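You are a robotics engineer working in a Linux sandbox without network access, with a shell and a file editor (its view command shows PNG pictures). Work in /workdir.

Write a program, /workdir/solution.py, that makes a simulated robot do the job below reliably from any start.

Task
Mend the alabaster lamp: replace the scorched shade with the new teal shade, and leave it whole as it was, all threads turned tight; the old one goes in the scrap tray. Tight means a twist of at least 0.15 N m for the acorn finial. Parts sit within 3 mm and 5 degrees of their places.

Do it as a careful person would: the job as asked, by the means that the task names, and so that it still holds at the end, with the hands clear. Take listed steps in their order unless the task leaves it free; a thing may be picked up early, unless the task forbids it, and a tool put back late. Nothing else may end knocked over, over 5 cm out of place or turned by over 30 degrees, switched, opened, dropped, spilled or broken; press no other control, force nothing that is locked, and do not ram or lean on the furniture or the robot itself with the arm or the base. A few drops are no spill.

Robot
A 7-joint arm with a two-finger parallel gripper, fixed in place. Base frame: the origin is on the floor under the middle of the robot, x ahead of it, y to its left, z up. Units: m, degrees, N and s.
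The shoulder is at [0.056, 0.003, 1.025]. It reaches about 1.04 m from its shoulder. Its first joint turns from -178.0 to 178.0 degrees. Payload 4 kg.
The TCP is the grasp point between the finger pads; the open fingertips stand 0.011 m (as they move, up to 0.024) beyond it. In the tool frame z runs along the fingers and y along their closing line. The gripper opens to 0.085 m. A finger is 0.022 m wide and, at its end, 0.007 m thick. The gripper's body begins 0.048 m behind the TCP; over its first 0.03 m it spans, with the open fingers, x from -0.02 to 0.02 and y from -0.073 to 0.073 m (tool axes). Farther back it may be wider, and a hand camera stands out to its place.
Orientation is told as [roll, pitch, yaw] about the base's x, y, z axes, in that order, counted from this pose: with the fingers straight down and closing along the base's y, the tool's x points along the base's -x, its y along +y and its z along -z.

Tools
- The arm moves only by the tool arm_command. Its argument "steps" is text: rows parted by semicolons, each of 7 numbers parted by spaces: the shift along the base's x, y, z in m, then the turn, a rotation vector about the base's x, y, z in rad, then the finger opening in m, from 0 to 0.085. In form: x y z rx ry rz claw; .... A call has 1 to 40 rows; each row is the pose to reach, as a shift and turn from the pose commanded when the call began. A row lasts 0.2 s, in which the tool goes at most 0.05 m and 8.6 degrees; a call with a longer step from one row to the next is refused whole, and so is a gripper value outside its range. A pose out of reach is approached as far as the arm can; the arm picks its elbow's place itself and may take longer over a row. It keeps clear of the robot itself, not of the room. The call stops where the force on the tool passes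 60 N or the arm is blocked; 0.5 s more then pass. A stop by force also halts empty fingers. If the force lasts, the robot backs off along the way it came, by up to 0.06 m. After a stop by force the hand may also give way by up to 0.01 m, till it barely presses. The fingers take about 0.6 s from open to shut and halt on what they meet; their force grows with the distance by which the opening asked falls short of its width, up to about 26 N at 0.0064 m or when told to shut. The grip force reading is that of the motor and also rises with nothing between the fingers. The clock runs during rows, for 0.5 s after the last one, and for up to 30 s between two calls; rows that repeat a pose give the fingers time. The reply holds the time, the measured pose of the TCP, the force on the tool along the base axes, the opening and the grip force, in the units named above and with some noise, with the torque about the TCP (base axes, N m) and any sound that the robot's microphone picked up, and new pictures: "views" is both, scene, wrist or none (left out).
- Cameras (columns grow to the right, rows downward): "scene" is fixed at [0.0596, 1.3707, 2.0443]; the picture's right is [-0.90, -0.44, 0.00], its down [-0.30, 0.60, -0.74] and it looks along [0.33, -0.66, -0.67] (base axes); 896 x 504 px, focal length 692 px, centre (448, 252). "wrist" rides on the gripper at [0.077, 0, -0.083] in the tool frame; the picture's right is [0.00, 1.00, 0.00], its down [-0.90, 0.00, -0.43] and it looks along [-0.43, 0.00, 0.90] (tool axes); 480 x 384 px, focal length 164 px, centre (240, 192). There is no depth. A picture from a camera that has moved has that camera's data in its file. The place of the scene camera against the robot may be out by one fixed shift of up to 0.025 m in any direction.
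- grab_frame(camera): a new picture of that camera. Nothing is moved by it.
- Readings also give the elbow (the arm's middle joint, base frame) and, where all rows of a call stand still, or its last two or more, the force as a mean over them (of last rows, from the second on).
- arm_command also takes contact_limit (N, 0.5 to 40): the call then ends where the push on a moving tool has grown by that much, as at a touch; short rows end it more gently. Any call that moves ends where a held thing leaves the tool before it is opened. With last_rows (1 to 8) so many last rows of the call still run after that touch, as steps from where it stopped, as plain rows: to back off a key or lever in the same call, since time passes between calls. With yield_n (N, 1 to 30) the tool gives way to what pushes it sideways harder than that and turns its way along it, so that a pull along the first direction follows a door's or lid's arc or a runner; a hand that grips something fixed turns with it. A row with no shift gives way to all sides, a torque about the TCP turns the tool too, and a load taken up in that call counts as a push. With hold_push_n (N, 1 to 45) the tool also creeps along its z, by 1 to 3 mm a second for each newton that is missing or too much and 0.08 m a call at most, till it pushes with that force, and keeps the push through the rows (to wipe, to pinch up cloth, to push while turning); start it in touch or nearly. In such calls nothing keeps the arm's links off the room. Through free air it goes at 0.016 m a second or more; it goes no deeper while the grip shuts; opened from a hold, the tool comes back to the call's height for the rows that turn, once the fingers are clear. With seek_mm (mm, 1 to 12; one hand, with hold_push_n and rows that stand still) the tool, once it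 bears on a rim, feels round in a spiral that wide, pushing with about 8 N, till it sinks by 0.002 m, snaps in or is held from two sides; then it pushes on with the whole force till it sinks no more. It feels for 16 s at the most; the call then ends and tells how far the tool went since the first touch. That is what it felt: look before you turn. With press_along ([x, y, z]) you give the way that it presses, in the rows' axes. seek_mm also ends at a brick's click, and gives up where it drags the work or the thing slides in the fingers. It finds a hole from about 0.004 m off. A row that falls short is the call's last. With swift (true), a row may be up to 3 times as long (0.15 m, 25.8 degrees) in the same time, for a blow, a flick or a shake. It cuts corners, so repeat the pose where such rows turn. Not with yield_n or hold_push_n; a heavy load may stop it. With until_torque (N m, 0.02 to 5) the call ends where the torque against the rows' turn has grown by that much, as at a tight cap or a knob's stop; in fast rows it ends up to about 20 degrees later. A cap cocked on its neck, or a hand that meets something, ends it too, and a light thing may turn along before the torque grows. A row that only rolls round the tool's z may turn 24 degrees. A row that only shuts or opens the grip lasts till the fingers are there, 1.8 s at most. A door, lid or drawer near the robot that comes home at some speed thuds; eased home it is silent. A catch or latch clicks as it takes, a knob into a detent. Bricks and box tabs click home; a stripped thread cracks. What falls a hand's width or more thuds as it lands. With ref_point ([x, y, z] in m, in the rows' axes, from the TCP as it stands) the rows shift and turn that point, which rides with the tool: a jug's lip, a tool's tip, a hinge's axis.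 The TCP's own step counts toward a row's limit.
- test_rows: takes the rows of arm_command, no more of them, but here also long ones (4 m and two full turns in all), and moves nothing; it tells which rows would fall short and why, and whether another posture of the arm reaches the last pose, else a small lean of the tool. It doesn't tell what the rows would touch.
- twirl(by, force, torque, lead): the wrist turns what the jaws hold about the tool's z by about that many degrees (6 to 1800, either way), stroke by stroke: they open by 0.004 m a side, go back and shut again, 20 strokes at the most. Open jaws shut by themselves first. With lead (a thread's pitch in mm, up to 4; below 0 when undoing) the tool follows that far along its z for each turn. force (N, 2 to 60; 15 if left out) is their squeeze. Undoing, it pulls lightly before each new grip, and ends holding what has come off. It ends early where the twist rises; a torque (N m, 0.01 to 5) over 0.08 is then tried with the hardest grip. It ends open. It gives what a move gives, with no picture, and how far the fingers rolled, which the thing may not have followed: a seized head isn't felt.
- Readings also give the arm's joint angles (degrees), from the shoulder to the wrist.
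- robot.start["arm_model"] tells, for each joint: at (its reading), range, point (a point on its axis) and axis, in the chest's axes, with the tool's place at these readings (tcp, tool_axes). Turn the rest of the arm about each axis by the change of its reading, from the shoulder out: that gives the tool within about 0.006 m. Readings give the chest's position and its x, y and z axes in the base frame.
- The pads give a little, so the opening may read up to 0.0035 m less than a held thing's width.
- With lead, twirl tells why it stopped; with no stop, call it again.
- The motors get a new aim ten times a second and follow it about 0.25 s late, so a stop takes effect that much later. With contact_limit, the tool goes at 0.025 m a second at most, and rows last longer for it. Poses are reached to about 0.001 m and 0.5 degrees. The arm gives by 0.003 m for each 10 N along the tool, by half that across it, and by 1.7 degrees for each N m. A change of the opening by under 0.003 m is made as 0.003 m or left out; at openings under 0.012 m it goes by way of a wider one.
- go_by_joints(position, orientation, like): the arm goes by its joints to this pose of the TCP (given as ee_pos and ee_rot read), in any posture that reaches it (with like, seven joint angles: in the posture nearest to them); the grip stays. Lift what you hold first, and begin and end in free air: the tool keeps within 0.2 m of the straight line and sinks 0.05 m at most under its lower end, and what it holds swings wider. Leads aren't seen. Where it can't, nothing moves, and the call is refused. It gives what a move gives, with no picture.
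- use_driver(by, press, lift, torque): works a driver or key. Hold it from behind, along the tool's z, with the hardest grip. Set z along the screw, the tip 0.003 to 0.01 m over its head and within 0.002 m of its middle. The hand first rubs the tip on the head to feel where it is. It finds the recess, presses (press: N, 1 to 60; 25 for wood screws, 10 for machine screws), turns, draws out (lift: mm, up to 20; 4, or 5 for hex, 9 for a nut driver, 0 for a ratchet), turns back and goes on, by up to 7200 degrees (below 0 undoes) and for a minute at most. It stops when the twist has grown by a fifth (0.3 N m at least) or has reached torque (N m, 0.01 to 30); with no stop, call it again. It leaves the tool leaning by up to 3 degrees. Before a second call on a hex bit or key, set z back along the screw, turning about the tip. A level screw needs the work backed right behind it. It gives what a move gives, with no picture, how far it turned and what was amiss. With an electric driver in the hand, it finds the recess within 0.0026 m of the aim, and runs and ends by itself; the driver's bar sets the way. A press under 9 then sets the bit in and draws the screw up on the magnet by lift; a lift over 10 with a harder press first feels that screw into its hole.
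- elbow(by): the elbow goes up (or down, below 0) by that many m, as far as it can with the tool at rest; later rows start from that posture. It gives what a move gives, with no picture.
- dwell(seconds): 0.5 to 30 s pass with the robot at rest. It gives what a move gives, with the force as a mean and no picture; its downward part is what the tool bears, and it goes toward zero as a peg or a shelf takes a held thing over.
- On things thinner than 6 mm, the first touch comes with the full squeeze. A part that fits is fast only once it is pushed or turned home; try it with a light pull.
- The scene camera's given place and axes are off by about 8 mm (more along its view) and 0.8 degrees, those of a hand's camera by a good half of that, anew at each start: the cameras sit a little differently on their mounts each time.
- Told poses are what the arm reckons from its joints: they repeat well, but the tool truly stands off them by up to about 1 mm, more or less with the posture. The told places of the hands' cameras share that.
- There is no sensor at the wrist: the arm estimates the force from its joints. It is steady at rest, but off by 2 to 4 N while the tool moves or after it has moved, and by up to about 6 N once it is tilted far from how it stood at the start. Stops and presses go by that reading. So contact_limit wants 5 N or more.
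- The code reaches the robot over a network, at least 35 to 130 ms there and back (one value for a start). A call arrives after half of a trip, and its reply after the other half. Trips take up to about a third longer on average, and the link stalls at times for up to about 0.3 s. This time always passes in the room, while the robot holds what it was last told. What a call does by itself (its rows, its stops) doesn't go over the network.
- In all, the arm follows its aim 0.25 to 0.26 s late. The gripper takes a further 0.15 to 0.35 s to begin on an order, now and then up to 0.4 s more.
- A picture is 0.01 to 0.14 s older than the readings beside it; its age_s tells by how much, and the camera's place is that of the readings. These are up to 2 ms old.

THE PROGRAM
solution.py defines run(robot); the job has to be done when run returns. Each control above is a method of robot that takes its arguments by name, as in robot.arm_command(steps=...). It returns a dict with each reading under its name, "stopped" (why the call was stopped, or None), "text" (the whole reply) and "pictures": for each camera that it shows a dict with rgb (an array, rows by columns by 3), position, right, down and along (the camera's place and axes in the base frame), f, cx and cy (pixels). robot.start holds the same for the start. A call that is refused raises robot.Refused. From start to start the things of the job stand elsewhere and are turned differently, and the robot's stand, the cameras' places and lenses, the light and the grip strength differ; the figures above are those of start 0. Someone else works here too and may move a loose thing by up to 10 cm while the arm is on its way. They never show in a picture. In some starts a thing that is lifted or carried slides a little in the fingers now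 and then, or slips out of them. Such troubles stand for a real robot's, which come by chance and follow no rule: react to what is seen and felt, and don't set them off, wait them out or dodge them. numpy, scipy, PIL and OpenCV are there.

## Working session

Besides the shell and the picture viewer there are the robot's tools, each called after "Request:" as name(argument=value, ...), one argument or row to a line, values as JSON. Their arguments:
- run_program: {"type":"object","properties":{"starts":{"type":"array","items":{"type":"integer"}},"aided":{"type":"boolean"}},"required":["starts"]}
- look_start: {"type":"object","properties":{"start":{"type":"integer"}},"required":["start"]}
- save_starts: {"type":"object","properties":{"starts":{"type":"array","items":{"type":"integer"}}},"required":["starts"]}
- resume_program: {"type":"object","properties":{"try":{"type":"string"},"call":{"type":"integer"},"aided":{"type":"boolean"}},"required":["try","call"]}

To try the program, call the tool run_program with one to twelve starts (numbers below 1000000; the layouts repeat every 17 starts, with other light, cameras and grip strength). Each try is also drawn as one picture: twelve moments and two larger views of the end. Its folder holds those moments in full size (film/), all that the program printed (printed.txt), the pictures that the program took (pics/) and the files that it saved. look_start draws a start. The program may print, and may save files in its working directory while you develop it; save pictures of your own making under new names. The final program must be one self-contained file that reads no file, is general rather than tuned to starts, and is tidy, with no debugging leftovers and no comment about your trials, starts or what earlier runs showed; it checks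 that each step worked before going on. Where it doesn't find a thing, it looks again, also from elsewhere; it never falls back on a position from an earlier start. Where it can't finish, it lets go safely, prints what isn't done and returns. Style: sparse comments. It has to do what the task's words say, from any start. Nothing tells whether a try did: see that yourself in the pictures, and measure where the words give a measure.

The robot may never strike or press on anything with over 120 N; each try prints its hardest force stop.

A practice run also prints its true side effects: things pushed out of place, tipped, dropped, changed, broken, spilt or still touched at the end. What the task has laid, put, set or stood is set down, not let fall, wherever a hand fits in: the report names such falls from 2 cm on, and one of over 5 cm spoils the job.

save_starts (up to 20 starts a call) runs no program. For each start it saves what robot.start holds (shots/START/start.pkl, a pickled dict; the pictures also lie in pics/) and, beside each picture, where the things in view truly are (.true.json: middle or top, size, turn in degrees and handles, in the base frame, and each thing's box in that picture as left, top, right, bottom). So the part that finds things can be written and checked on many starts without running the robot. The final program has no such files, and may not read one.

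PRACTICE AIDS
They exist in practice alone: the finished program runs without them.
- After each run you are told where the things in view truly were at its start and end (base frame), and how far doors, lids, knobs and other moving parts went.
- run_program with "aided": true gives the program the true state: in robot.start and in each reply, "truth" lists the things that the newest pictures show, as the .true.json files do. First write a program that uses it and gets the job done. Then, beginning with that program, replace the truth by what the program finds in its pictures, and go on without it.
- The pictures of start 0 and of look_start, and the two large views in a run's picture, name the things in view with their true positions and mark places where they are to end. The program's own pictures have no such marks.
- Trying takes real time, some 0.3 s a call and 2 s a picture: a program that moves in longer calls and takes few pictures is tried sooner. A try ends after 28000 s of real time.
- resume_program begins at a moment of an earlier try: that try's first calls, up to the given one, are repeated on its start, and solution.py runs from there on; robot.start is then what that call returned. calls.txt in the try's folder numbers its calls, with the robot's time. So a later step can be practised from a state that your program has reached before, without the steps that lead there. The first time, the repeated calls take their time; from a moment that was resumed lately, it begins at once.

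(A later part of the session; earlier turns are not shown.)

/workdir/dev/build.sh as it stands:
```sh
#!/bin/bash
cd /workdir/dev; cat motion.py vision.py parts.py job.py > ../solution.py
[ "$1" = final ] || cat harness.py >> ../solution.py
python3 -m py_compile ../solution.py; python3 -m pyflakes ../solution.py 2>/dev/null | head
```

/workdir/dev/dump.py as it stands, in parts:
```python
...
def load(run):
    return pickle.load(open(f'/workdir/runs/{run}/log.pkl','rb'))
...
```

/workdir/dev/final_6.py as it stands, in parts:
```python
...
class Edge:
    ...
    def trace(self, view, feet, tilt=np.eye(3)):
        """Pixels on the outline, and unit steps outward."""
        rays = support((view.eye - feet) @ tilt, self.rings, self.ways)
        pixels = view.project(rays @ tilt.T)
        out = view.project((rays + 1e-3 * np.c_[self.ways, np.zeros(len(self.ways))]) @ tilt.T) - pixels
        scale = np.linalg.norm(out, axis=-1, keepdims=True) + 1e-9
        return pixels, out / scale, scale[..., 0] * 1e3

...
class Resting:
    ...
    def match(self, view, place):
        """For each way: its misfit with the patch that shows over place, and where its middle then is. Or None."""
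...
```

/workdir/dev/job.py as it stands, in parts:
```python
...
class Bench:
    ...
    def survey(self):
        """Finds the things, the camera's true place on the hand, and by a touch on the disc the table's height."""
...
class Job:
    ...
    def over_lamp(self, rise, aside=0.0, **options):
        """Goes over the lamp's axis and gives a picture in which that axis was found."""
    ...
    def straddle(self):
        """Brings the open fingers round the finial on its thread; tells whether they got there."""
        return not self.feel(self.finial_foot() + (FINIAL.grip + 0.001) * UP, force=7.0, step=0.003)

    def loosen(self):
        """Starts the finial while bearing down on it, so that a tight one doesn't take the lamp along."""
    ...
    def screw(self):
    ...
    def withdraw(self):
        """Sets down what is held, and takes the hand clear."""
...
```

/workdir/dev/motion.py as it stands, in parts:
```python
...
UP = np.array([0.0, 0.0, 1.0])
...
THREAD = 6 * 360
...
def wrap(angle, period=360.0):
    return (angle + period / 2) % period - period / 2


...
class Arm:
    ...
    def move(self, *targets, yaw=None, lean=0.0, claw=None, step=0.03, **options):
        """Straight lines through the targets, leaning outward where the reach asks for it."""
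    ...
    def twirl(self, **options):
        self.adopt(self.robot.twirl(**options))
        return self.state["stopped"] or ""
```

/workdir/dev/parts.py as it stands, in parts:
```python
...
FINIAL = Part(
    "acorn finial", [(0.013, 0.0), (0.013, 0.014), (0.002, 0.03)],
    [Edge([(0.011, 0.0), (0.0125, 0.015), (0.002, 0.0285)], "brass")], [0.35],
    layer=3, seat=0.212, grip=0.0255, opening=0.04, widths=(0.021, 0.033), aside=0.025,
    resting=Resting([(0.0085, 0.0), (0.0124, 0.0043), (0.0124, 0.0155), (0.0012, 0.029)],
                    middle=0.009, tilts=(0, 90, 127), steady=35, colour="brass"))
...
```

```bash
cd /workdir; cat runs/053_start6007/calls.txt | cut -c1-200 | sed -n 1,90p; ls runs/053_start6007/pics | grep png | tr '\n' ' '
```

```text
1 1.0 s arm_command
2 8.9 s go_by_joints
3 9.7 s arm_command
4 10.7 s arm_command
5 10.8 s grab_frame
6 13.0 s arm_command
7 13.1 s grab_frame
8 16.3 s arm_command
9 16.4 s grab_frame
10 22.3 s arm_command
11 22.4 s grab_frame
12 25.6 s arm_command
13 25.7 s grab_frame
14 26.9 s arm_command
15 31.6 s arm_command
16 33.2 s arm_command
17 35.5 s arm_command
18 35.6 s grab_frame
19 39.0 s arm_command
20 40.6 s arm_command
21 41.4 s arm_command
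22 43.4 s arm_command
23 44.2 s arm_command
24 120.8 s twirl
25 191.3 s twirl
26 243.0 s twirl
27 244.2 s arm_command
28 251.2 s arm_command
29 253.0 s arm_command
30 253.8 s arm_command
31 257.8 s arm_command
32 258.6 s arm_command
33 261.6 s arm_command
34 264.8 s arm_command
35 264.9 s grab_frame
36 269.1 s arm_command
37 273.3 s arm_command
38 277.2 s arm_command
39 278.8 s arm_command
40 280.4 s arm_command
41 280.4 s grab_frame
42 284.1 s arm_command
43 284.1 s grab_frame
44 288.2 s arm_command
45 294.1 s arm_command
46 296.2 s arm_command
47 297.1 s arm_command
48 297.9 s arm_command
49 298.0 s grab_frame
50 302.0 s arm_command
51 303.8 s arm_command
52 306.0 s arm_command
53 307.0 s arm_command
54 307.8 s arm_command
55 307.9 s grab_frame
56 311.9 s arm_command
57 313.5 s arm_command
58 315.5 s arm_command
59 316.5 s arm_command
60 317.3 s arm_command
61 317.4 s grab_frame
62 321.6 s arm_command
63 323.4 s arm_command
64 325.4 s arm_command
65 326.4 s arm_command
66 327.2 s arm_command
67 327.3 s grab_frame
68 331.3 s arm_command
69 332.9 s arm_command
70 335.1 s arm_command
71 336.2 s arm_command
72 337.0 s arm_command
73 337.1 s grab_frame
74 341.1 s arm_command
75 342.9 s arm_command
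76 344.9 s arm_command
77 345.9 s arm_command
78 346.7 s arm_command
79 346.8 s grab_frame
80 350.8 s arm_command
81 352.4 s arm_command
82 354.6 s arm_command
83 355.6 s arm_command
84 356.6 s arm_command
85 358.6 s arm_command
000_scene.png 000_wrist.png 006_wrist.png 008_wrist.png 011_wrist.png 014_wrist.png 016_wrist.png 022_wrist.png 045_wrist.png 052_wrist.png 054_wrist.png 061_wrist.png 068_wrist.png 074_wrist.png 081_wrist.png 087_wrist.png 094_wrist.png 
```

View /workdir/runs/053_start6007/film.png

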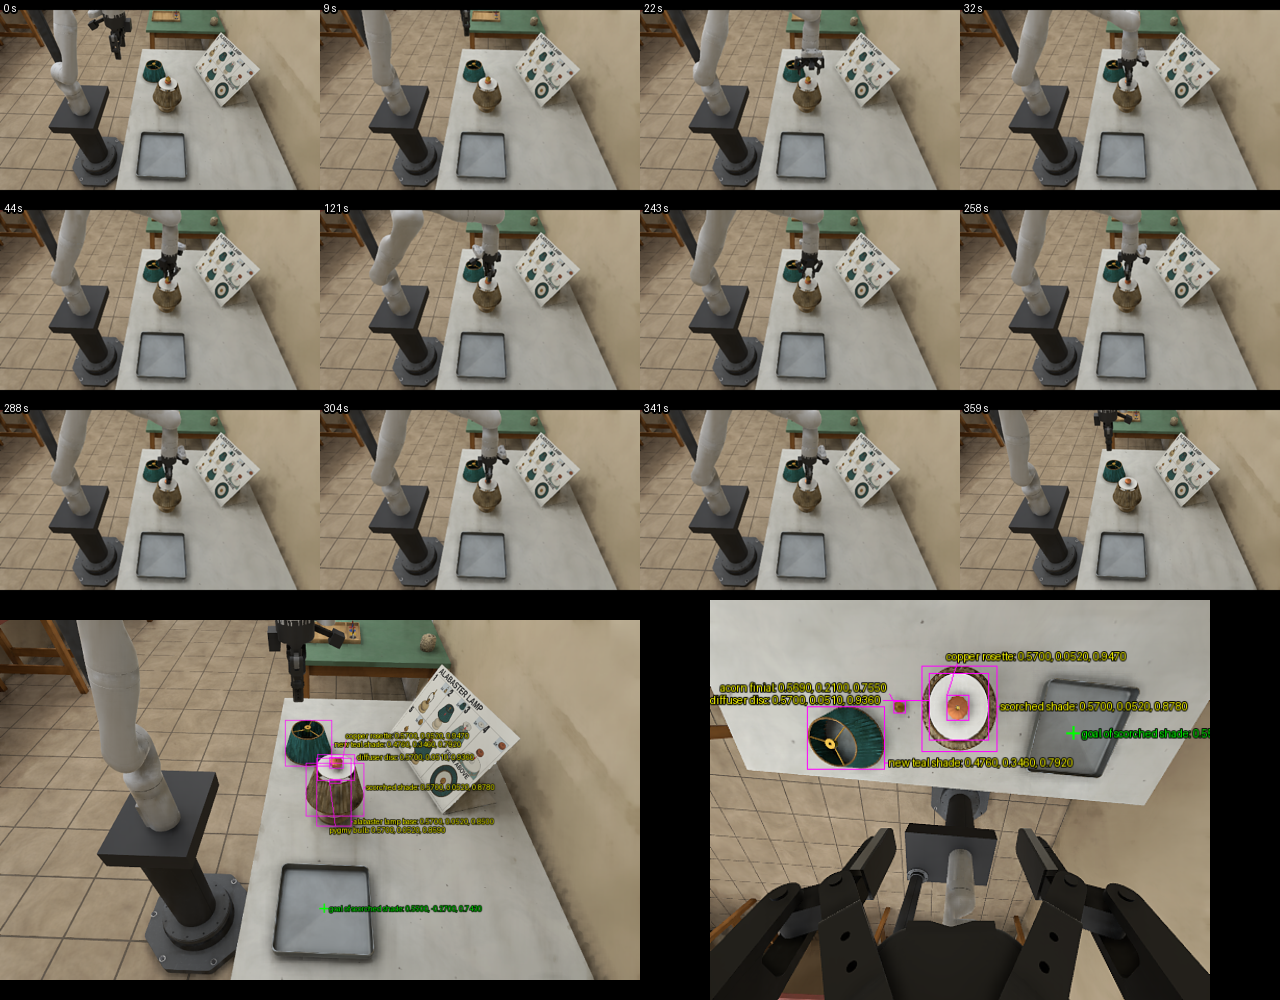

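```bash
cd /workdir/dev; ./build.sh; echo built
```

```text
built
```

Request:
run_program(
  starts=[6007],
  aided=true,
)

```text
start 6007: the program ran to its end; ended at 834 s after 212 calls; force stops 0; side effects: none; picture: runs/054_start6007/film.png
truly, at the start (base frame, m): new teal shade middle [0.476, 0.346, 0.792], turned -162.0 degrees; diffuser disc middle [0.57, 0.05, 0.936], turned -90.0 degrees; copper rosette middle [0.57, 0.05, 0.947], turned -90.0 degrees; acorn finial middle [0.57, 0.05, 0.967], turned -90.0 degrees; scorched shade middle [0.57, 0.051, 0.878], turned -90.0 degrees; scrap tray top [0.55, -0.27, 0.743], turned -90.0 degrees; pygmy bulb middle [0.57, 0.05, 0.859], turned -90.0 degrees
truly, at the end (base frame, m): new teal shade middle [0.571, 0.05, 0.878], turned 123.0 degrees; diffuser disc middle [0.57, 0.05, 0.936], turned -112.0 degrees; copper rosette middle [0.57, 0.05, 0.947], turned -112.0 degrees; acorn finial middle [0.57, 0.051, 0.967], turned -68.0 degrees; scorched shade middle [0.547, -0.265, 0.796], turned -126.0 degrees; scrap tray top [0.55, -0.27, 0.743], turned -90.0 degrees; pygmy bulb middle [0.57, 0.051, 0.859], turned -116.0 degrees; alabaster lamp base middle [0.57, 0.051, 0.85], turned -116.0 degrees
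Trying again: the acorn finial isn't where it was.
The lamp is mended.
```

```bash
cd /workdir; grep -n "" runs/054_start6007/trace.txt | sed -n 14,75p | cut -c1-190
```

```text
14:27 :survey  [0.5693, 0.048, 0.981] [-0.2, 0.2, -174.3] w0.0452 F[1.7, 0.0, -1.5]   
15:33 :survey  [0.5695, 0.0484, 0.9547] [-0.2, 0.1, -174.3] w0.0452 F[3.4, 1.1, 1.9] stopped in row 29: the force on the tool changed by as much as was ask  
16:35 :survey  [0.5691, 0.0484, 1.0118] [-0.2, 0.2, -174.3] w0.0452 F[-1.0, 0.2, 0.4]   
17:    find_lying: teal shade [471.9, 340.0, 740.0] tilt [0. 0.] err[-4.1, -6.0] tilt0
18:    find_lying: teal shade [471.9, 340.0, 740.0] tilt [0. 0.] err[-4.1, -6.0] tilt0
19:    survey: table 0.7400 mount [2.8, 1.5, 2.2] lamp [569.7, 48.5] tray (array([ 0.54567385, -0.26616088]), np.float64(0.0)) teal [0.47191692 0.34004125]
20:37 rfini:unscrew>over_lamp  [0.57, 0.0485, 1.0202] [-0.2, 0.2, -174.3] w0.0452 F[1.2, -1.5, -3.3]   
21:  pic 5 unscrew>over_lamp
22:    fix_lamp: True [569.6, 48.1] err[-0.4, -1.9] tilt0
23:41 rfini:unscrew>feel  [0.5693, 0.0481, 0.978] [-0.2, 0.1, -174.3] w0.0452 F[2.7, 0.7, -2.5]   
24:42 rfini:unscrew  [0.5694, 0.0492, 0.9783] [-0.2, 0.2, -174.3] w0.0256 F[2.8, 3.4, -0.8]   
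25:43 rfini:unscrew  [0.5694, 0.0492, 0.9783] [-0.3, 0.3, -174.3] w0.0256 F[1.4, 3.2, 5.2]   
26:45 rfini:unscrew  [0.5696, 0.0489, 0.9784] [0.0, 0.4, -129.8] w0.0256 F[-0.9, -0.8, 6.1]   
27:46 rfini:unscrew  [0.5696, 0.0489, 0.9784] [0.0, 0.4, -129.8] w0.0256 F[0.3, -0.8, -0.3]   
28:122 rfini:unscrew twirl [0.5696, 0.0493, 0.9818] [-0.2, 0.0, 20.2] w0.0383 F[1.9, 0.6, -0.8]   -870.0
29:192 rfini:unscrew twirl [0.57, 0.0494, 0.9832] [0.4, -0.5, 20.0] w0.0383 F[3.2, 0.4, -1.2]   -720.0
30:243 rfini:unscrew twirl [0.5699, 0.0487, 0.9841] [0.0, 0.8, -85.2] w0.0383 F[1.7, -0.2, -0.6]   -435.0
31:245 rfini:unscrew  [0.5698, 0.0488, 0.9841] [0.0, 0.8, -85.2] w0.0383 F[1.7, -0.3, -0.4]   
32:252 rfini:unscrew  [0.5694, 0.0487, 0.9827] [0.0, 0.1, 55.3] w0.0383 F[1.4, -2.8, -1.0]   
33:253 rfini:unscrew>shut_on  [0.5695, 0.0489, 0.9834] [0.0, 0.0, 55.3] w0.0252 F[-0.9, -0.9, -1.1]   
34:254 rfini:unscrew>stroke  [0.5695, 0.0488, 0.9834] [0.0, 0.0, 55.4] w0.0252 F[0.3, 0.9, -4.2]   
35:258 rfini:unscrew>stroke  [0.5702, 0.0488, 0.9849] [0.0, 0.2, 170.7] w0.0252 F[1.3, 2.4, -1.6]   
36:259 rfini:unscrew>stroke  [0.5701, 0.0488, 0.9839] [-0.1, 0.2, 170.7] w0.0252 F[1.8, 2.4, -1.4]   
37:262 rfini:unscrew>comes_up>feel  [0.5696, 0.048, 0.995] [0.1, 0.1, 170.4] w0.0252 F[1.3, 1.0, -2.9]   
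38:265 rfini:unscrew>comes_up>feel  [0.5693, 0.0481, 1.0088] [0.1, 0.1, 170.4] w0.0252 F[0.7, -0.1, -1.6]   
39:  pic 6 lay_aside
40:    find_lying: teal shade [473.4, 341.7, 740.0] tilt [0. 0.] err[-2.6, -4.3] tilt0
41:    free_spot: acorn finial [0.4, 161.9] yaw -128
42:269 rfini:lay_aside>set_down  [0.5698, 0.2097, 0.8761] [0.2, -0.1, -127.8] w0.0252 F[0.4, -1.7, -1.2]   
43:273 rfini:lay_aside>set_down>feel  [0.5693, 0.2093, 0.7875] [0.1, -0.1, -127.8] w0.0252 F[0.9, 1.1, -0.4]   
44:278 rfini:lay_aside>set_down>feel  [0.5697, 0.2095, 0.7661] [0.1, -0.1, -127.8] w0.0252 F[0.7, -2.0, 0.9] stopped in row 18: the force on the tool changed by as much as was ask  
45:279 rfini:lay_aside>set_down>let_go  [0.5697, 0.2095, 0.7661] [0.1, -0.1, -127.8] w0.0403 F[1.1, -1.9, 0.0]   
46:281 rfini:lay_aside>set_down>let_go  [0.5691, 0.2096, 0.8259] [0.1, 0.0, -127.8] w0.0403 F[0.4, 1.0, -0.2]   
47:  pic 7 lay_aside
48:    find_lying: acorn finial [568.9, 207.9, 740.0] tilt [0. 0.] err[-0.1, -2.1] tilt0
49:285 rrose:take_off>over_lamp  [0.5693, 0.0476, 1.0149] [0.2, 0.1, -174.7] w0.0464 F[2.4, 0.9, -1.4]   
50:  pic 8 take_off>over_lamp
51:    fix_lamp: True [569.3, 48.1] err[-0.7, -1.9] tilt0
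52:289 rrose:take_off>feel  [0.5694, 0.0479, 0.9668] [0.2, 0.0, -174.6] w0.0464 F[0.6, -0.7, 1.6]   
53:290 rrose:take_off>shut_on  [0.5691, 0.0486, 0.9671] [0.1, 0.0, -174.6] w0.0317 F[0.5, 2.1, 0.9]   
54:293 rrose:take_off>comes_up>feel  [0.5693, 0.0476, 1.0072] [0.2, 0.1, -174.6] w0.0317 F[2.4, 0.1, -2.8]   
55:294 rrose:take_off  [0.5693, 0.0476, 1.0067] [0.2, 0.0, -174.6] w0.0317 F[2.6, 0.2, -2.7]   
56:  pic 9 lay_aside
57:    find_lying: teal shade [473.7, 340.4, 740.0] tilt [0. 0.] err[-2.3, -5.6] tilt0
58:    free_spot: copper rosette [100.7, -128.1] yaw -247
59:299 rrose:lay_aside>set_down  [0.6697, -0.0801, 0.8746] [-0.2, 0.2, 112.5] w0.0317 F[3.8, 1.2, 0.0]   
60:303 rrose:lay_aside>set_down>feel  [0.67, -0.0801, 0.7867] [-0.1, 0.2, 112.5] w0.0317 F[2.0, -0.6, -1.0]   
61:307 rrose:lay_aside>set_down>feel  [0.6696, -0.0799, 0.7654] [-0.1, 0.2, 112.5] w0.0317 F[-1.4, 0.7, 0.5] stopped in row 17: the force on the tool changed by as much as was ask  
62:308 rrose:lay_aside>set_down>let_go  [0.6695, -0.0799, 0.7654] [-0.1, 0.2, 112.5] w0.0468 F[-1.6, 0.9, -0.3]   
63:310 rrose:lay_aside>set_down>let_go  [0.6697, -0.0799, 0.8259] [-0.1, 0.2, 112.5] w0.0464 F[2.8, 0.6, -1.6]   
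64:  pic 10 lay_aside
65:    find_lying: copper rosette [669.2, -81.4, 740.0] tilt [0. 0.] err[-0.8, -1.4] tilt0
66:314 rdisc:take_off>over_lamp  [0.569, 0.048, 1.0147] [0.3, 0.2, -174.5] w0.0376 F[1.4, -1.2, -1.2]   
67:  pic 11 take_off>over_lamp
68:    fix_lamp: True [569.5, 47.4] err[-0.5, -2.6] tilt0
69:319 rdisc:take_off>feel  [0.5699, 0.0478, 0.9571] [0.2, 0.2, -174.6] w0.0376 F[2.9, -0.2, -1.4]   
70:321 rdisc:take_off>shut_on  [0.5698, 0.0486, 0.9574] [0.1, 0.2, -174.5] w0.0203 F[1.6, 1.4, -1.0]   
71:324 rdisc:take_off>comes_up>feel  [0.5695, 0.0473, 1.0025] [0.1, 0.1, -174.5] w0.0203 F[1.1, 1.8, -1.8]   
72:325 rdisc:take_off  [0.5695, 0.0474, 1.0092] [0.1, 0.1, -174.5] w0.0203 F[0.0, -1.1, -2.6]   
73:  pic 12 lay_aside
74:    find_lying: teal shade [473.8, 340.6, 740.0] tilt [0. 0.] err[-2.2, -5.4] tilt0
75:    free_spot: diffuser disc [110.5, 172.6] yaw -160
```

View /workdir/runs/053_start6007/pics/061_wrist.png

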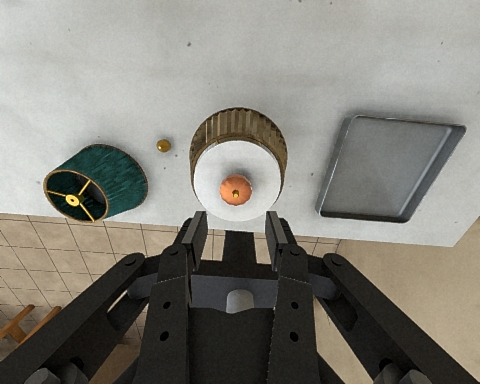

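```bash
cd /workdir; cat > solution.py <<'EOF'
def show(tag, r):
    print(tag, r["time"], r["ee_pos"], r["ee_rot"], "w", r["grip_width"], "ff", r["finger_force"], "F", r["force"], r["stopped"])

def run(robot):
    show("start", robot.start)
    robot.grab_frame(camera="wrist")
    def jaws(w):
        r = robot.arm_command(steps="; ".join([f"0 0 0 0 0 0 {w:.4f}"] * 3)); show(f"jaws {w}", r); return r
    jaws(0.0)
    robot.grab_frame(camera="wrist")
    jaws(0.046)
    for k in range(3):
        show("down", robot.arm_command(steps="0 0 -0.001 0 0 0 0.046; 0 0 -0.001 0 0 0 0.046"))
        jaws(0.0)
        jaws(0.046)
EOF
```

```text
(no output)
```

Request:
resume_program(
  try="053_start6007",
  call=44,
)

```text
start 6007: the program ran to its end; ended at 306 s after 13 calls; force stops 0; side effects: none; picture: runs/055_start6007/film.png
truly, at the start (base frame, m): new teal shade middle [0.476, 0.346, 0.792], turned -162.0 degrees; diffuser disc middle [0.57, 0.05, 0.936], turned -90.0 degrees; copper rosette middle [0.57, 0.05, 0.947], turned -90.0 degrees; acorn finial middle [0.57, 0.05, 0.967], turned -90.0 degrees; scorched shade middle [0.57, 0.051, 0.878], turned -90.0 degrees; scrap tray top [0.55, -0.27, 0.743], turned -90.0 degrees; pygmy bulb middle [0.57, 0.05, 0.859], turned -90.0 degrees
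truly, at the end (base frame, m): new teal shade middle [0.476, 0.346, 0.792], turned -162.0 degrees; diffuser disc middle [0.57, 0.05, 0.936], turned -89.0 degrees; copper rosette middle [0.57, 0.049, 0.947], turned -85.0 degrees; acorn finial middle [0.569, 0.21, 0.755], turned -11.0 degrees; scorched shade middle [0.57, 0.051, 0.878], turned -89.0 degrees; scrap tray top [0.55, -0.27, 0.743], turned -90.0 degrees; pygmy bulb middle [0.57, 0.05, 0.859], turned -90.0 degrees; alabaster lamp base middle [0.57, 0.05, 0.85], turned -90.0 degrees; scrap tray middle [0.55, -0.27, 0.755], turned -90.0 degrees
start 288.2 [0.5686, 0.0476, 0.9738] [-0.1, 0.2, -174.6] w 0.0464 ff 0.0 F [0.3, 1.2, -1.1] None
jaws 0.0 290.1 [0.5689, 0.0441, 0.9771] [0.3, 0.4, -174.8] w 0.0167 ff 37.2 F [1.5, -4.5, 4.3] None
jaws 0.046 292.4 [0.5689, 0.0439, 0.977] [0.4, 0.3, -174.8] w 0.0464 ff 0.0 F [1.8, -0.8, -0.4] None
down 293.3 [0.5689, 0.0485, 0.9732] [-0.1, -0.1, -174.8] w 0.0464 ff 0.1 F [2.8, -0.6, 0.0] None
jaws 0.0 295.6 [0.5697, 0.0444, 0.9768] [0.4, 0.1, -174.7] w 0.0173 ff 33.7 F [2.1, -4.3, 6.4] None
jaws 0.046 297.9 [0.5697, 0.0442, 0.9768] [0.5, 0.1, -174.7] w 0.0468 ff 0.0 F [2.3, 0.3, 0.0] None
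down 298.8 [0.5686, 0.0485, 0.9723] [0.0, 0.2, -174.8] w 0.0464 ff 0.1 F [2.9, 0.3, 0.3] None
jaws 0.0 300.6 [0.5686, 0.0487, 0.9724] [-0.2, 0.2, -174.7] w 0.0311 ff 36.6 F [1.6, 1.8, -0.5] None
jaws 0.046 302.4 [0.5687, 0.0478, 0.9726] [-0.2, 0.2, -174.7] w 0.0464 ff 0.1 F [1.7, -0.4, -0.6] None
down 303.4 [0.5688, 0.0477, 0.9712] [-0.2, 0.2, -174.7] w 0.0464 ff 0.1 F [0.7, 0.0, 0.9] None
jaws 0.0 305.0 [0.5686, 0.0489, 0.9715] [-0.3, 0.2, -174.6] w 0.0311 ff 36.9 F [1.1, 2.3, 0.5] None
jaws 0.046 306.4 [0.5688, 0.0479, 0.9717] [0.2, 0.1, -174.6] w 0.0464 ff 0.0 F [1.6, -1.0, -0.2] None
```

```bash
cd /workdir; cat > solution.py <<'EOF'
def show(tag, r):
    print(tag, r["time"], r["ee_pos"], "w", r["grip_width"], "F", r["force"], r["stopped"])

def run(robot):
    show("start", robot.start)
    show("dwell", robot.dwell(seconds=1.0))
    for k in range(2):
        show("down", robot.arm_command(steps="; ".join(f"0 0 {-0.001*(i+1):.4f} 0 0 0 0.045" for i in range(14)), contact_limit=5.0))
        show("dwell", robot.dwell(seconds=1.0))
        show("up", robot.arm_command(steps="0 0 0.004 0 0 0 0.045; 0 0 0.004 0 0 0 0.045"))
EOF
grep -h "survey  .*stopped in row" runs/0[45]*/trace.txt | cut -c1-130 | tail -40
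```

```text
34 :survey  [0.7202, 0.0503, 0.9545] [-0.2, -0.1, -175.8] w0.0452 F[2.1, -1.3, 2.1] stopped in row 34: the force on the tool chang
35 :survey  [0.6714, 0.2, 0.9545] [0.1, 0.1, -162.1] w0.0452 F[0.7, 0.2, 3.4] stopped in row 34: the force on the tool changed by 
34 :survey  [0.521, 0.1509, 0.9546] [0.0, 0.1, -161.7] w0.0452 F[-0.7, 0.0, 0.2] stopped in row 33: the force on the tool changed 
34 :survey  [0.7208, 0.0493, 0.9545] [0.1, -0.1, -175.8] w0.0452 F[0.5, -1.4, 2.5] stopped in row 33: the force on the tool change
33 :survey  [0.6199, 0.1991, 0.9547] [0.3, -0.1, -160.3] w0.0451 F[0.8, 1.1, 0.9] stopped in row 30: the force on the tool changed
35 :survey  [0.671, 0.1995, 0.9549] [0.0, -0.1, -162.0] w0.0452 F[0.7, -0.7, 2.4] stopped in row 35: the force on the tool changed
35 :survey  [0.5694, 0.0493, 0.9547] [0.2, -0.2, -174.6] w0.0451 F[-1.7, 2.0, 2.6] stopped in row 38: the force on the tool change
34 :survey  [0.5698, 0.0489, 0.9533] [0.0, -0.1, -174.5] w0.0454 F[0.3, 0.5, 0.0] stopped in row 32: the force on the tool changed
36 :survey  [0.6705, 0.0014, 0.9543] [0.1, -0.1, -180.0] w0.0452 F[1.3, -1.6, 1.8] stopped in row 39: the force on the tool change
34 :survey  [0.6208, -0.0001, 0.9547] [0.3, 0.0, -179.6] w0.0451 F[0.6, 0.6, 0.1] stopped in row 35: the force on the tool changed
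34 :survey  [0.5696, 0.0486, 0.9544] [0.0, -0.1, -174.9] w0.0451 F[-1.2, -1.2, 1.1] stopped in row 33: the force on the tool chang
33 :survey  [0.5705, 0.0492, 0.9545] [0.0, -0.1, -174.4] w0.0452 F[0.1, 0.7, 1.6] stopped in row 29: the force on the tool changed
33 :survey  [0.6193, 0.1488, 0.9543] [0.1, -0.2, -165.1] w0.0451 F[1.1, 0.3, 1.3] stopped in row 30: the force on the tool changed
35 :survey  [0.5215, 0.1495, 0.9538] [0.0, 0.0, -161.7] w0.0452 F[-0.9, -1.1, 0.8] stopped in row 35: the force on the tool change
32 :survey  [0.5701, 0.0508, 0.9545] [0.2, -0.4, -173.8] w0.0452 F[-0.6, 0.5, 2.4] stopped in row 22: the force on the tool change
35 :survey  [0.6691, 0.15, 0.9546] [0.1, 0.1, -166.9] w0.0452 F[1.8, 0.2, 1.0] stopped in row 34: the force on the tool changed by
32 :survey  [0.5713, 0.1489, 0.9543] [0.0, -0.2, -163.9] w0.0452 F[-1.4, -0.6, 1.8] stopped in row 26: the force on the tool chang
33 :survey  [0.5695, 0.0484, 0.9547] [-0.2, 0.1, -174.3] w0.0452 F[3.4, 1.1, 1.9] stopped in row 29: the force on the tool changed
```

Request:
resume_program(
  try="053_start6007",
  call=15,
)

```text
start 6007: the program ran to its end; ended at 44 s after 7 calls; force stops 0; side effects: none; picture: runs/056_start6007/film.png
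truly, at the start (base frame, m): new teal shade middle [0.476, 0.346, 0.792], turned -162.0 degrees; diffuser disc middle [0.57, 0.05, 0.936], turned -90.0 degrees; copper rosette middle [0.57, 0.05, 0.947], turned -90.0 degrees; acorn finial middle [0.57, 0.05, 0.967], turned -90.0 degrees; scorched shade middle [0.57, 0.051, 0.878], turned -90.0 degrees; scrap tray top [0.55, -0.27, 0.743], turned -90.0 degrees; pygmy bulb middle [0.57, 0.05, 0.859], turned -90.0 degrees
truly, at the end (base frame, m): new teal shade middle [0.476, 0.346, 0.792], turned -162.0 degrees; diffuser disc middle [0.57, 0.05, 0.936], turned -90.0 degrees; copper rosette middle [0.57, 0.05, 0.947], turned -90.0 degrees; acorn finial middle [0.57, 0.05, 0.967], turned -90.0 degrees; scorched shade middle [0.57, 0.051, 0.878], turned -90.0 degrees; scrap tray top [0.55, -0.27, 0.743], turned -90.0 degrees; pygmy bulb middle [0.57, 0.05, 0.859], turned -90.0 degrees; alabaster lamp base middle [0.57, 0.05, 0.85], turned -90.0 degrees; scrap tray middle [0.55, -0.27, 0.755], turned -90.0 degrees; leaflet middle [0.936, 0.283, 0.873], turned -73.0 degrees
start 31.6 [0.5696, 0.0482, 0.9621] w 0.0452 F [-1.0, -0.6, -0.4] stopped in row 21: the force on the tool changed by as much as was asked; the commanded pose now lies on the row's line, as far along as the tool got
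dwell 33.2 [0.5697, 0.0482, 0.9623] w 0.0452 F [-0.9, -0.8, -0.3] None
down 35.9 [0.5704, 0.0482, 0.9545] w 0.0452 F [1.5, -1.5, 2.1] stopped in row 11: the force on the tool changed by as much as was asked; the commanded pose now lies on the row's line, as far along as the tool got
dwell 37.5 [0.5704, 0.0482, 0.9545] w 0.0452 F [1.5, -1.7, 1.8] None
up 38.5 [0.5701, 0.0489, 0.959] w 0.0452 F [1.6, -1.7, -1.8] None
down 41.0 [0.5699, 0.0488, 0.9545] w 0.0452 F [0.5, -0.2, -2.9] stopped in row 9: the force on the tool changed by as much as was asked; the commanded pose now lies on the row's line, as far along as the tool got
dwell 42.6 [0.57, 0.0488, 0.9545] w 0.0452 F [0.8, -0.3, -3.1] None
up 43.6 [0.5694, 0.0488, 0.9586] w 0.0452 F [1.5, -0.4, -2.9] None
```

```bash
cd /workdir; cp dev/final_6.py solution.py; cat > /tmp/a.py <<'EOF'
import pickle, glob, re, collections, numpy as np
L = pickle.load(open('runs/054_start6007/log.pkl','rb'))
for i,(tag,st,r) in enumerate(L):
    T={x['name']:x for x in r.get('truth',[])}
    b=[v for k,v in T.items() if 'base' in k or 'bulb' in k]
    print(i,tag,round(r['time']),[(x['name'][:6],x.get('turn') or x.get('yaw') or x.get('turned')) for x in b])
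print(b)
H=collections.defaultdict(list)
for f in sorted(glob.glob('runs/0[2-5]*/trace.txt')):
    for l in open(f):
        m=re.match(r'\d+ (\w*):(\S*set_down>feel)\s+\[(.*?)\].*stopped in row',l)
        if m: H[m[1][1:]].append((float(m[3].split(',')[2]),f[5:18]))
for k,v in H.items():
    z=np.array([a for a,_ in v]); md=np.median(z); print(k,len(z),md,[(round((a-md)*1e3),b) for a,b in v if a-md>0.003][:14])
EOF
python /tmp/a.py; tail -32 runs/054_start6007/trace.txt | cut -c1-200
```

```text
600 ffini:put_on>feel  [0.5662, 0.0475, 0.9856] [0.2, -0.2, -174.5] w0.0268 F[2.7, 0.0, -0.1] stopped in row 10: the force on the tool changed by as much as was ask  
603 ffini:put_on>is_on>comes_up>feel  [0.566, 0.0475, 0.9964] [0.2, -0.1, -174.5] w0.0268 F[1.8, -0.6, -1.0]   
    is_on: False short 1.8
604 ffini:put_on  [0.5673, 0.0491, 0.9905] [0.2, -0.2, -174.5] w0.0268 F[2.9, 0.2, -1.0]   
607 ffini:put_on>feel  [0.5686, 0.049, 0.9836] [0.1, 0.0, -174.5] w0.0268 F[0.5, -0.5, 2.2] stopped in row 10: the force on the tool changed by as much as was ask  
608 ffini:put_on>is_on>stroke  [0.5685, 0.049, 0.9836] [0.1, 0.1, -174.6] w0.0268 F[2.6, -0.4, 1.6]   
612 ffini:put_on>is_on>stroke  [0.5688, 0.0495, 0.9837] [-0.2, -0.1, 45.5] w0.0268 F[4.3, 1.4, 0.4]   
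613 ffini:put_on>is_on>stroke  [0.5688, 0.0495, 0.9837] [-0.2, -0.1, 45.4] w0.0268 F[4.4, 1.6, 0.5]   
615 ffini:put_on>is_on>comes_up>feel  [0.5683, 0.0495, 0.9839] [0.2, 0.1, 45.4] w0.0268 F[2.8, 0.7, -1.7] stopped in row 7: the force on the tool changed by as much as was aske  
616 ffini:put_on>is_on>comes_up  [0.5683, 0.0495, 0.9839] [0.1, 0.1, 45.4] w0.0268 F[4.0, 1.1, -3.3]   
    is_on: True short -0.2
618 ffini:screw  [0.5673, 0.0494, 0.9839] [0.1, 0.1, 45.4] w0.0396 F[1.4, -0.2, -2.2]   
618 ffini:screw>feel  [0.5683, 0.0474, 0.9848] [0.1, 0.1, 45.4] w0.0396 F[3.8, -0.4, -0.8]   
680 ffini:screw twirl [0.5703, 0.0485, 0.9825] [0.9, 0.0, -14.9] w0.0409 F[-1.3, -2.9, -3.3]   780.0
680 ffini:screw>feel  [0.5688, 0.0468, 0.982] [-0.3, 0.2, -14.9] w0.0409 F[1.1, -1.0, -2.0]   
741 ffini:screw twirl [0.5701, 0.0488, 0.9808] [0.2, 0.3, -15.2] w0.0409 F[1.3, 0.4, -0.1]   720.0
742 ffini:screw>feel  [0.5688, 0.0478, 0.9797] [-0.1, -0.4, -15.2] w0.0403 F[0.7, -1.5, -1.9]   
808 ffini:screw twirl [0.5719, 0.0505, 0.9788] [0.1, 0.1, 170.3] w0.0403 F[1.2, -1.5, -1.7] the twist at the wrist rose to the torque asked for  593.0
809 ffini:screw>feel  [0.5684, 0.0478, 0.9787] [0.0, 0.1, 170.2] w0.0403 F[1.2, -0.4, -0.2]   
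821 ffini:screw twirl [0.5686, 0.0507, 0.9788] [0.2, 0.1, 157.8] w0.0383 F[1.8, 0.2, -1.9] the twist at the wrist rose to the torque asked for  2.0
823 ffini:screw  [0.5686, 0.0507, 0.9788] [0.2, 0.1, 157.8] w0.0452 F[1.8, 0.2, -1.8]   
824 ffini:screw  [0.5688, 0.0508, 1.0152] [0.2, 0.2, 157.8] w0.0452 F[-2.2, 2.3, 0.1]   
827 rshadO:inspect>scrapped  [0.5018, -0.2465, 1.0102] [-0.1, 0.1, 150.9] w0.0452 F[2.0, 0.3, -0.8]   
  pic 46 inspect>scrapped
    find_lying: scorched shade [545.1, -266.6, 740.0] tilt [0. 0.] err[-1.9, -1.6] tilt0
831 rshadO:inspect>over_lamp  [0.5686, 0.0484, 1.0296] [0.2, -0.2, -174.6] w0.0851 F[1.3, 0.1, -1.7]   
  pic 47 inspect>over_lamp
    fix_lamp: True [569.4, 48.8] err[-0.6, -2.2] tilt0
    sits: acorn finial True
    sits: diffuser disc True
832 rshadO:withdraw  [0.5685, 0.0483, 1.0546] [0.2, -0.1, -174.7] w0.0851 F[0.4, 0.8, -0.7]   
834 rshadO:withdraw  [0.4779, 0.0391, 1.1749] [0.1, 0.0, -174.7] w0.0851 F[1.5, -0.1, -0.7]   Traceback (most recent call last):
  File "/tmp/a.py", line 6, in <module>
    print(i,tag,round(r['time']),[(x['name'][:6],x.get('turn') or x.get('yaw') or x.get('turned')) for x in b])
                      ~^^^^^^^^
KeyError: 'time'
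```

```bash
cd /workdir; sed -i "s/round(r\['time'\])/round(st['time'])/" /tmp/a.py; python /tmp/a.py | cut -c1-420
```

```text
0 :survey>overviews 11 [('pygmy ', -90.0)]
1 :survey 13 [('pygmy ', -90.0), ('alabas', -90.0)]
2 :survey 16 [('pygmy ', -90.0), ('alabas', -90.0)]
3 :survey 22 [('pygmy ', -90.0), ('alabas', -90.0)]
4 :survey 26 [('pygmy ', -90.0), ('alabas', -90.0)]
5 rfini:unscrew>over_lamp 37 [('pygmy ', -90.0), ('alabas', -90.0)]
6 rfini:lay_aside 265 [('pygmy ', -90.0), ('alabas', -90.0)]
7 rfini:lay_aside 281 [('pygmy ', -90.0), ('alabas', -90.0)]
8 rrose:take_off>over_lamp 285 [('pygmy ', -90.0), ('alabas', -90.0)]
9 rrose:lay_aside 294 [('pygmy ', -90.0), ('alabas', -90.0)]
10 rrose:lay_aside 310 [('pygmy ', -90.0), ('alabas', -90.0)]
11 rdisc:take_off>over_lamp 314 [('pygmy ', -90.0), ('alabas', -90.0)]
12 rdisc:lay_aside 325 [('pygmy ', -90.0), ('alabas', -90.0)]
13 rdisc:lay_aside 341 [('pygmy ', -90.0), ('alabas', -90.0)]
14 rshadO:take_off>over_lamp 345 [('pygmy ', -90.0), ('alabas', -90.0)]
15 rshadO:scrap>scrapped 380 [('pygmy ', -90.0), ('alabas', -90.0)]
16 fshad:fetch>pick 386 [('pygmy ', -90.0), ('alabas', -90.0)]
17 fshad:fetch>pick 390 [('pygmy ', -90.0), ('alabas', -90.0)]
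18 fshad:fetch>pick 394 [('pygmy ', -90.0), ('alabas', -90.0)]
19 fshad:put_on>over_lamp 403 [('pygmy ', -90.0), ('alabas', -90.0)]
20 fshad:put_on>over_lamp 405 [('pygmy ', -90.0), ('alabas', -90.0)]
21 fshad:put_on 405 [('pygmy ', -90.0), ('alabas', -90.0)]
22 fshad: 423 [('pygmy ', -90.0), ('alabas', -90.0)]
23 fdisc:fetch>pick 426 [('pygmy ', -90.0), ('alabas', -90.0)]
24 fdisc:fetch>pick 431 [('alabas', -90.0), ('pygmy ', -90.0)]
25 fdisc:fetch>pick 435 [('alabas', -90.0), ('pygmy ', -90.0)]
26 fdisc:put_on>over_lamp 444 [('pygmy ', -90.0), ('alabas', -90.0)]
27 fdisc:put_on 444 [('pygmy ', -90.0), ('alabas', -90.0)]
28 fdisc: 460 [('pygmy ', -90.0), ('alabas', -90.0)]
29 frose:fetch>pick 464 [('pygmy ', -90.0), ('alabas', -90.0)]
30 frose:fetch>pick 469 [('alabas', -90.0), ('pygmy ', -90.0)]
31 frose:fetch>pick 473 [('alabas', -90.0), ('pygmy ', -90.0)]
32 frose:put_on>over_lamp 481 [('pygmy ', -90.0), ('alabas', -90.0)]
33 frose:put_on 481 [('pygmy ', -90.0), ('alabas', -90.0)]
34 frose: 500 [('pygmy ', -90.0), ('alabas', -90.0)]
35 ffini:fetch>pick 504 [('pygmy ', -90.0), ('alabas', -90.0)]
36 ffini:fetch>pick 508 [('alabas', -90.0), ('pygmy ', -90.0)]
37 ffini:regain>stand_up>spot 511 [('pygmy ', -90.0), ('alabas', -90.0)]
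38 ffini:regain>stand_up>spot>study 516 [('pygmy ', -90.0), ('alabas', -90.0)]
39 ffini:regain>stand_up>spot>study 534 [('alabas', -90.0), ('pygmy ', -90.0)]
40 ffini:regain>stand_up>spot>study 545 [('pygmy ', -90.0), ('alabas', -90.0)]
41 ffini:fetch>pick 552 [('pygmy ', -90.0), ('alabas', -90.0)]
42 ffini:fetch>pick 557 [('alabas', -90.0), ('pygmy ', -90.0)]
43 ffini:fetch>pick 561 [('alabas', -90.0), ('pygmy ', -90.0)]
44 ffini:put_on>over_lamp 570 [('pygmy ', -90.0), ('alabas', -90.0)]
45 ffini:put_on 570 [('pygmy ', -90.0), ('alabas', -90.0)]
46 rshadO:inspect>scrapped 827 [('pygmy ', -116.0), ('alabas', -116.0)]
47 rshadO:inspect>over_lamp 831 [('pygmy ', -116.0), ('alabas', -116.0)]
[{'name': 'pygmy bulb', 'centre': [0.57, 0.051, 0.859], 'size': [0.032, 0.032, 0.056], 'yaw': -116.0, 'tilt': 0, 'foot_top_z': [0.831, 0.887]}, {'name': 'alabaster lamp base', 'centre': [0.57, 0.051, 0.85], 'size': [0.104, 0.104, 0.22], 'yaw': -116.0, 'tilt': 0, 'foot_top_z': [0.74, 0.96]}]
fini 103 0.7658 [(11, '031_start41/t'), (9, '048_start3013'), (7, '048_start3015')]
rose 98 0.765 [(51, '023_start0/tr'), (3, '023_start5/tr'), (20, '035_start103/'), (9, '037_start120/')]
disc 87 0.7673 []
shadO 96 0.83785 [(6, '030_start30/t'), (5, '031_start22/t'), (4, '031_start23/t'), (5, '031_start34/t'), (10, '033_start12/t'), (4, '033_start4/tr'), (5, '034_start6/tr'), (8, '035_start103/'), (8, '035_start106/'), (5, '036_start118/'), (8, '037_start114/'), (14, '037_start120/'), (20, '052_start5003'), (20, '052_start5003')]
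shad 12 0.84005 [(9, '023_start0/tr'), (5, '031_start26/t'), (14, '035_start108/')]
```

```bash
cd /workdir; tail -22 runs/054_start6007/calls.txt; grep -l until_torque dev/*.py; for f in $(grep -l until_torque dev/exp*.py); do echo "== $f"; grep -n -B6 -A6 until_torque $f | cut -c1-200 | head -50; done
```

```text
191 607.9 s arm_command
192 612.5 s arm_command
193 613.3 s arm_command
194 615.3 s arm_command
195 616.1 s arm_command
196 617.7 s arm_command
197 618.5 s arm_command
198 679.6 s twirl
199 680.4 s arm_command
200 740.8 s twirl
201 741.5 s arm_command
202 808.0 s twirl
203 809.0 s arm_command
204 821.2 s twirl
205 822.8 s arm_command
206 824.2 s arm_command
207 827.4 s arm_command
208 827.5 s grab_frame
209 830.8 s arm_command
210 830.9 s grab_frame
211 831.7 s arm_command
212 833.5 s arm_command
```

```bash
cd /workdir; cat > solution.py <<'EOF'
import numpy as np
def show(tag, r):
    print(tag, round(r["time"]), r["ee_pos"][2], r["ee_rot"], "w", r["grip_width"], "F", r["force"], "M", r["moment"], r.get("fingers rolled", ""), (r["stopped"] or "")[:60], r.get("heard") or "")
def truth(robot):
    T = {x["name"]: x for x in robot.grab_frame(camera="scene")["truth"]}
    print("   yaws", {k.split()[-1]: v["yaw"] for k, v in T.items() if k.split()[-1] in ("base", "bulb", "finial", "rosette")})
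def run(robot):
    def rows(rs, **o):
        return robot.arm_command(steps="; ".join(" ".join(f"{v:.5f}" for v in r) for r in rs), **o)
    truth(robot)
    show("twirl", robot.twirl(by=900, lead=1, force=30)); truth(robot)
    show("shut", rows([[0,0,0,0,0,0,0]] * 3))
    show("push", rows([[0,0,-0.004,0,0,0,0]] * 3)); truth(robot)
    for k in range(14):
        show("turn", rows([[0,0,0,0,0,-np.radians(3),0]] * 4))
        if k % 3 == 2: truth(robot)
    truth(robot)
EOF
```

```text
(no output)
```

Request:
resume_program(
  try="054_start6007",
  call=201,
  aided=true,
)

```text
start 6007: the program ran to its end; ended at 828 s after 25 calls; force stops 0; side effects: mend finial is still touched; picture: runs/057_start6007/film.png
truly, at the start (base frame, m): new teal shade middle [0.476, 0.346, 0.792], turned -162.0 degrees; diffuser disc middle [0.57, 0.05, 0.936], turned -90.0 degrees; copper rosette middle [0.57, 0.05, 0.947], turned -90.0 degrees; acorn finial middle [0.57, 0.05, 0.967], turned -90.0 degrees; scorched shade middle [0.57, 0.051, 0.878], turned -90.0 degrees; scrap tray top [0.55, -0.27, 0.743], turned -90.0 degrees; pygmy bulb middle [0.57, 0.05, 0.859], turned -90.0 degrees
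truly, at the end (base frame, m): new teal shade middle [0.57, 0.048, 0.878], turned 149.0 degrees; diffuser disc middle [0.57, 0.048, 0.936], turned -86.0 degrees; copper rosette middle [0.57, 0.048, 0.947], turned -87.0 degrees; acorn finial middle [0.57, 0.049, 0.967], turned -42.0 degrees; scorched shade middle [0.547, -0.265, 0.796], turned -126.0 degrees; scrap tray top [0.55, -0.27, 0.743], turned -90.0 degrees; pygmy bulb middle [0.57, 0.049, 0.859], turned -91.0 degrees; alabaster lamp base middle [0.57, 0.049, 0.85], turned -91.0 degrees; scrap tray middle [0.55, -0.27, 0.755], turned -90.0 degrees
   yaws {'rosette': -86.0, 'finial': 151.0, 'bulb': -90.0, 'base': -90.0}
twirl 805 0.9793 [0.0, -0.1, 17.3] w 0.0403 F [0.4, 0.7, -1.4] M [-0.02, 0.02, -0.2] 568.0 it turns too hard, or the strokes slip, at about 0.41 N m 
   yaws {'rosette': -86.0, 'finial': -28.0, 'bulb': -90.0, 'base': -90.0}
shut 806 0.9793 [0.0, -0.1, 17.3] w 0.0248 F [0.3, 0.8, -1.4] M [-0.08, 0.07, -0.21]   
push 808 0.9793 [0.0, -0.1, 17.3] w 0.0248 F [-1.1, 1.2, 5.4] M [-0.06, 0.09, -0.2]   
   yaws {'rosette': -86.0, 'finial': -28.0, 'bulb': -90.0, 'base': -90.0}
turn 809 0.9792 [-0.1, -0.3, 14.8] w 0.0252 F [-0.8, -1.2, 4.3] M [0.25, 0.23, 0.05]   
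turn 810 0.9792 [0.0, -0.1, 11.9] w 0.0252 F [-0.4, -2.8, 5.6] M [0.29, 0.25, 0.12]   
turn 812 0.9792 [-0.1, -0.2, 8.9] w 0.0252 F [-2.9, -0.5, 6.6] M [-0.01, -0.17, 0.05]   
   yaws {'rosette': -86.0, 'finial': -35.0, 'bulb': -90.0, 'base': -90.0}
turn 813 0.9791 [-0.1, -0.3, 6.1] w 0.0252 F [-0.7, -0.1, 6.3] M [-0.17, 0.19, 0.16]   
turn 815 0.9791 [-0.2, -0.2, 3.1] w 0.0252 F [-0.2, -0.9, 6.2] M [-0.1, 0.26, 0.27]   
turn 816 0.979 [-0.2, -0.3, 0.2] w 0.0256 F [0.7, 0.4, 4.6] M [-0.34, 0.41, 0.3]   
   yaws {'rosette': -86.0, 'finial': -41.0, 'bulb': -90.0, 'base': -90.0}
turn 818 0.9788 [-0.1, -0.2, -3.0] w 0.0259 F [1.8, 0.3, 5.6] M [-0.11, 0.2, 0.36]   
turn 819 0.9786 [-0.1, -0.4, -5.9] w 0.0265 F [-1.2, 0.3, 5.4] M [-0.08, -0.26, 0.32]   
turn 820 0.9785 [0.0, -0.5, -9.0] w 0.0265 F [2.6, -0.2, 5.2] M [-0.17, 0.43, 0.08]   
   yaws {'rosette': -87.0, 'finial': -42.0, 'bulb': -91.0, 'base': -91.0}
turn 822 0.9785 [0.1, -0.3, -12.3] w 0.0268 F [0.4, 1.6, 4.8] M [-0.3, -0.08, 0.15]   
turn 823 0.9786 [0.2, -0.4, -15.3] w 0.0268 F [1.8, 1.1, 3.4] M [-0.17, 0.16, 0.18]   
turn 825 0.9785 [0.2, -0.4, -18.4] w 0.0268 F [-0.4, 0.8, 6.3] M [-0.06, -0.11, 0.23]   
   yaws {'rosette': -87.0, 'finial': -42.0, 'bulb': -91.0, 'base': -91.0}
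turn 826 0.9785 [0.2, -0.3, -21.0] w 0.0268 F [2.6, -0.2, 5.4] M [-0.01, 0.36, 0.02]   
turn 828 0.9788 [0.3, -0.4, -24.1] w 0.0268 F [2.0, 1.0, 5.8] M [-0.05, 0.34, -0.18]   
   yaws {'rosette': -87.0, 'finial': -42.0, 'bulb': -91.0, 'base': -91.0}
```

```bash
cd /workdir/dev; cat > expQ.py <<'EOF'


def run(robot):
    job = Job(robot); arm, bench = job.arm, job.bench
    def truth():
        T = {x["name"].split()[-1]: x["yaw"] for x in robot.grab_frame(camera="wrist")["truth"]}
        b = T.get("base", T.get("bulb"))
        return (round(wrap(T["finial"] - b)), round(b + 90)) if b is not None and "finial" in T else None
    def undo():
        job.over_lamp(0.28, claw=0.045); job.straddle(); job.loosen()
        arm.twirl(by=-150.0, lead=-1, force=30); job.screwed += arm.state["fingers rolled"]
    def stroke(n, push):
        arm.jaws(0.0); W, M = [arm.width], []
        arm.move(arm.aim - push * UP); f = arm.state["force"][2]
        for k in range(n):
            arm.move(arm.aim, yaw=arm.yaw - 4); W.append(arm.width); M.append(arm.state["moment"][2])
        t = truth()
        arm.move(arm.aim + push * UP); arm.jaws(FINIAL.opening)
        return f"F{f} W{[round(w*1e4) for w in W]} M{[round(m*100) for m in M]} {t}"
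    bench.survey(); undo()
    job.screw(); print("old", truth())
    job.screwed = THREAD; undo(); arm.jaws(FINIAL.opening); job.straddle()
    print("free", stroke(6, 0.006)); job.straddle()
    stop = arm.twirl(by=900, lead=1, force=30); print("twirl", stop[-14:], truth()); job.straddle()
    print("last", stroke(9, 0.006))
    job.withdraw()
EOF
cat motion.py vision.py parts.py job.py expQ.py > ../solution.py; python -m py_compile ../solution.py
```

```text
(no output)
```

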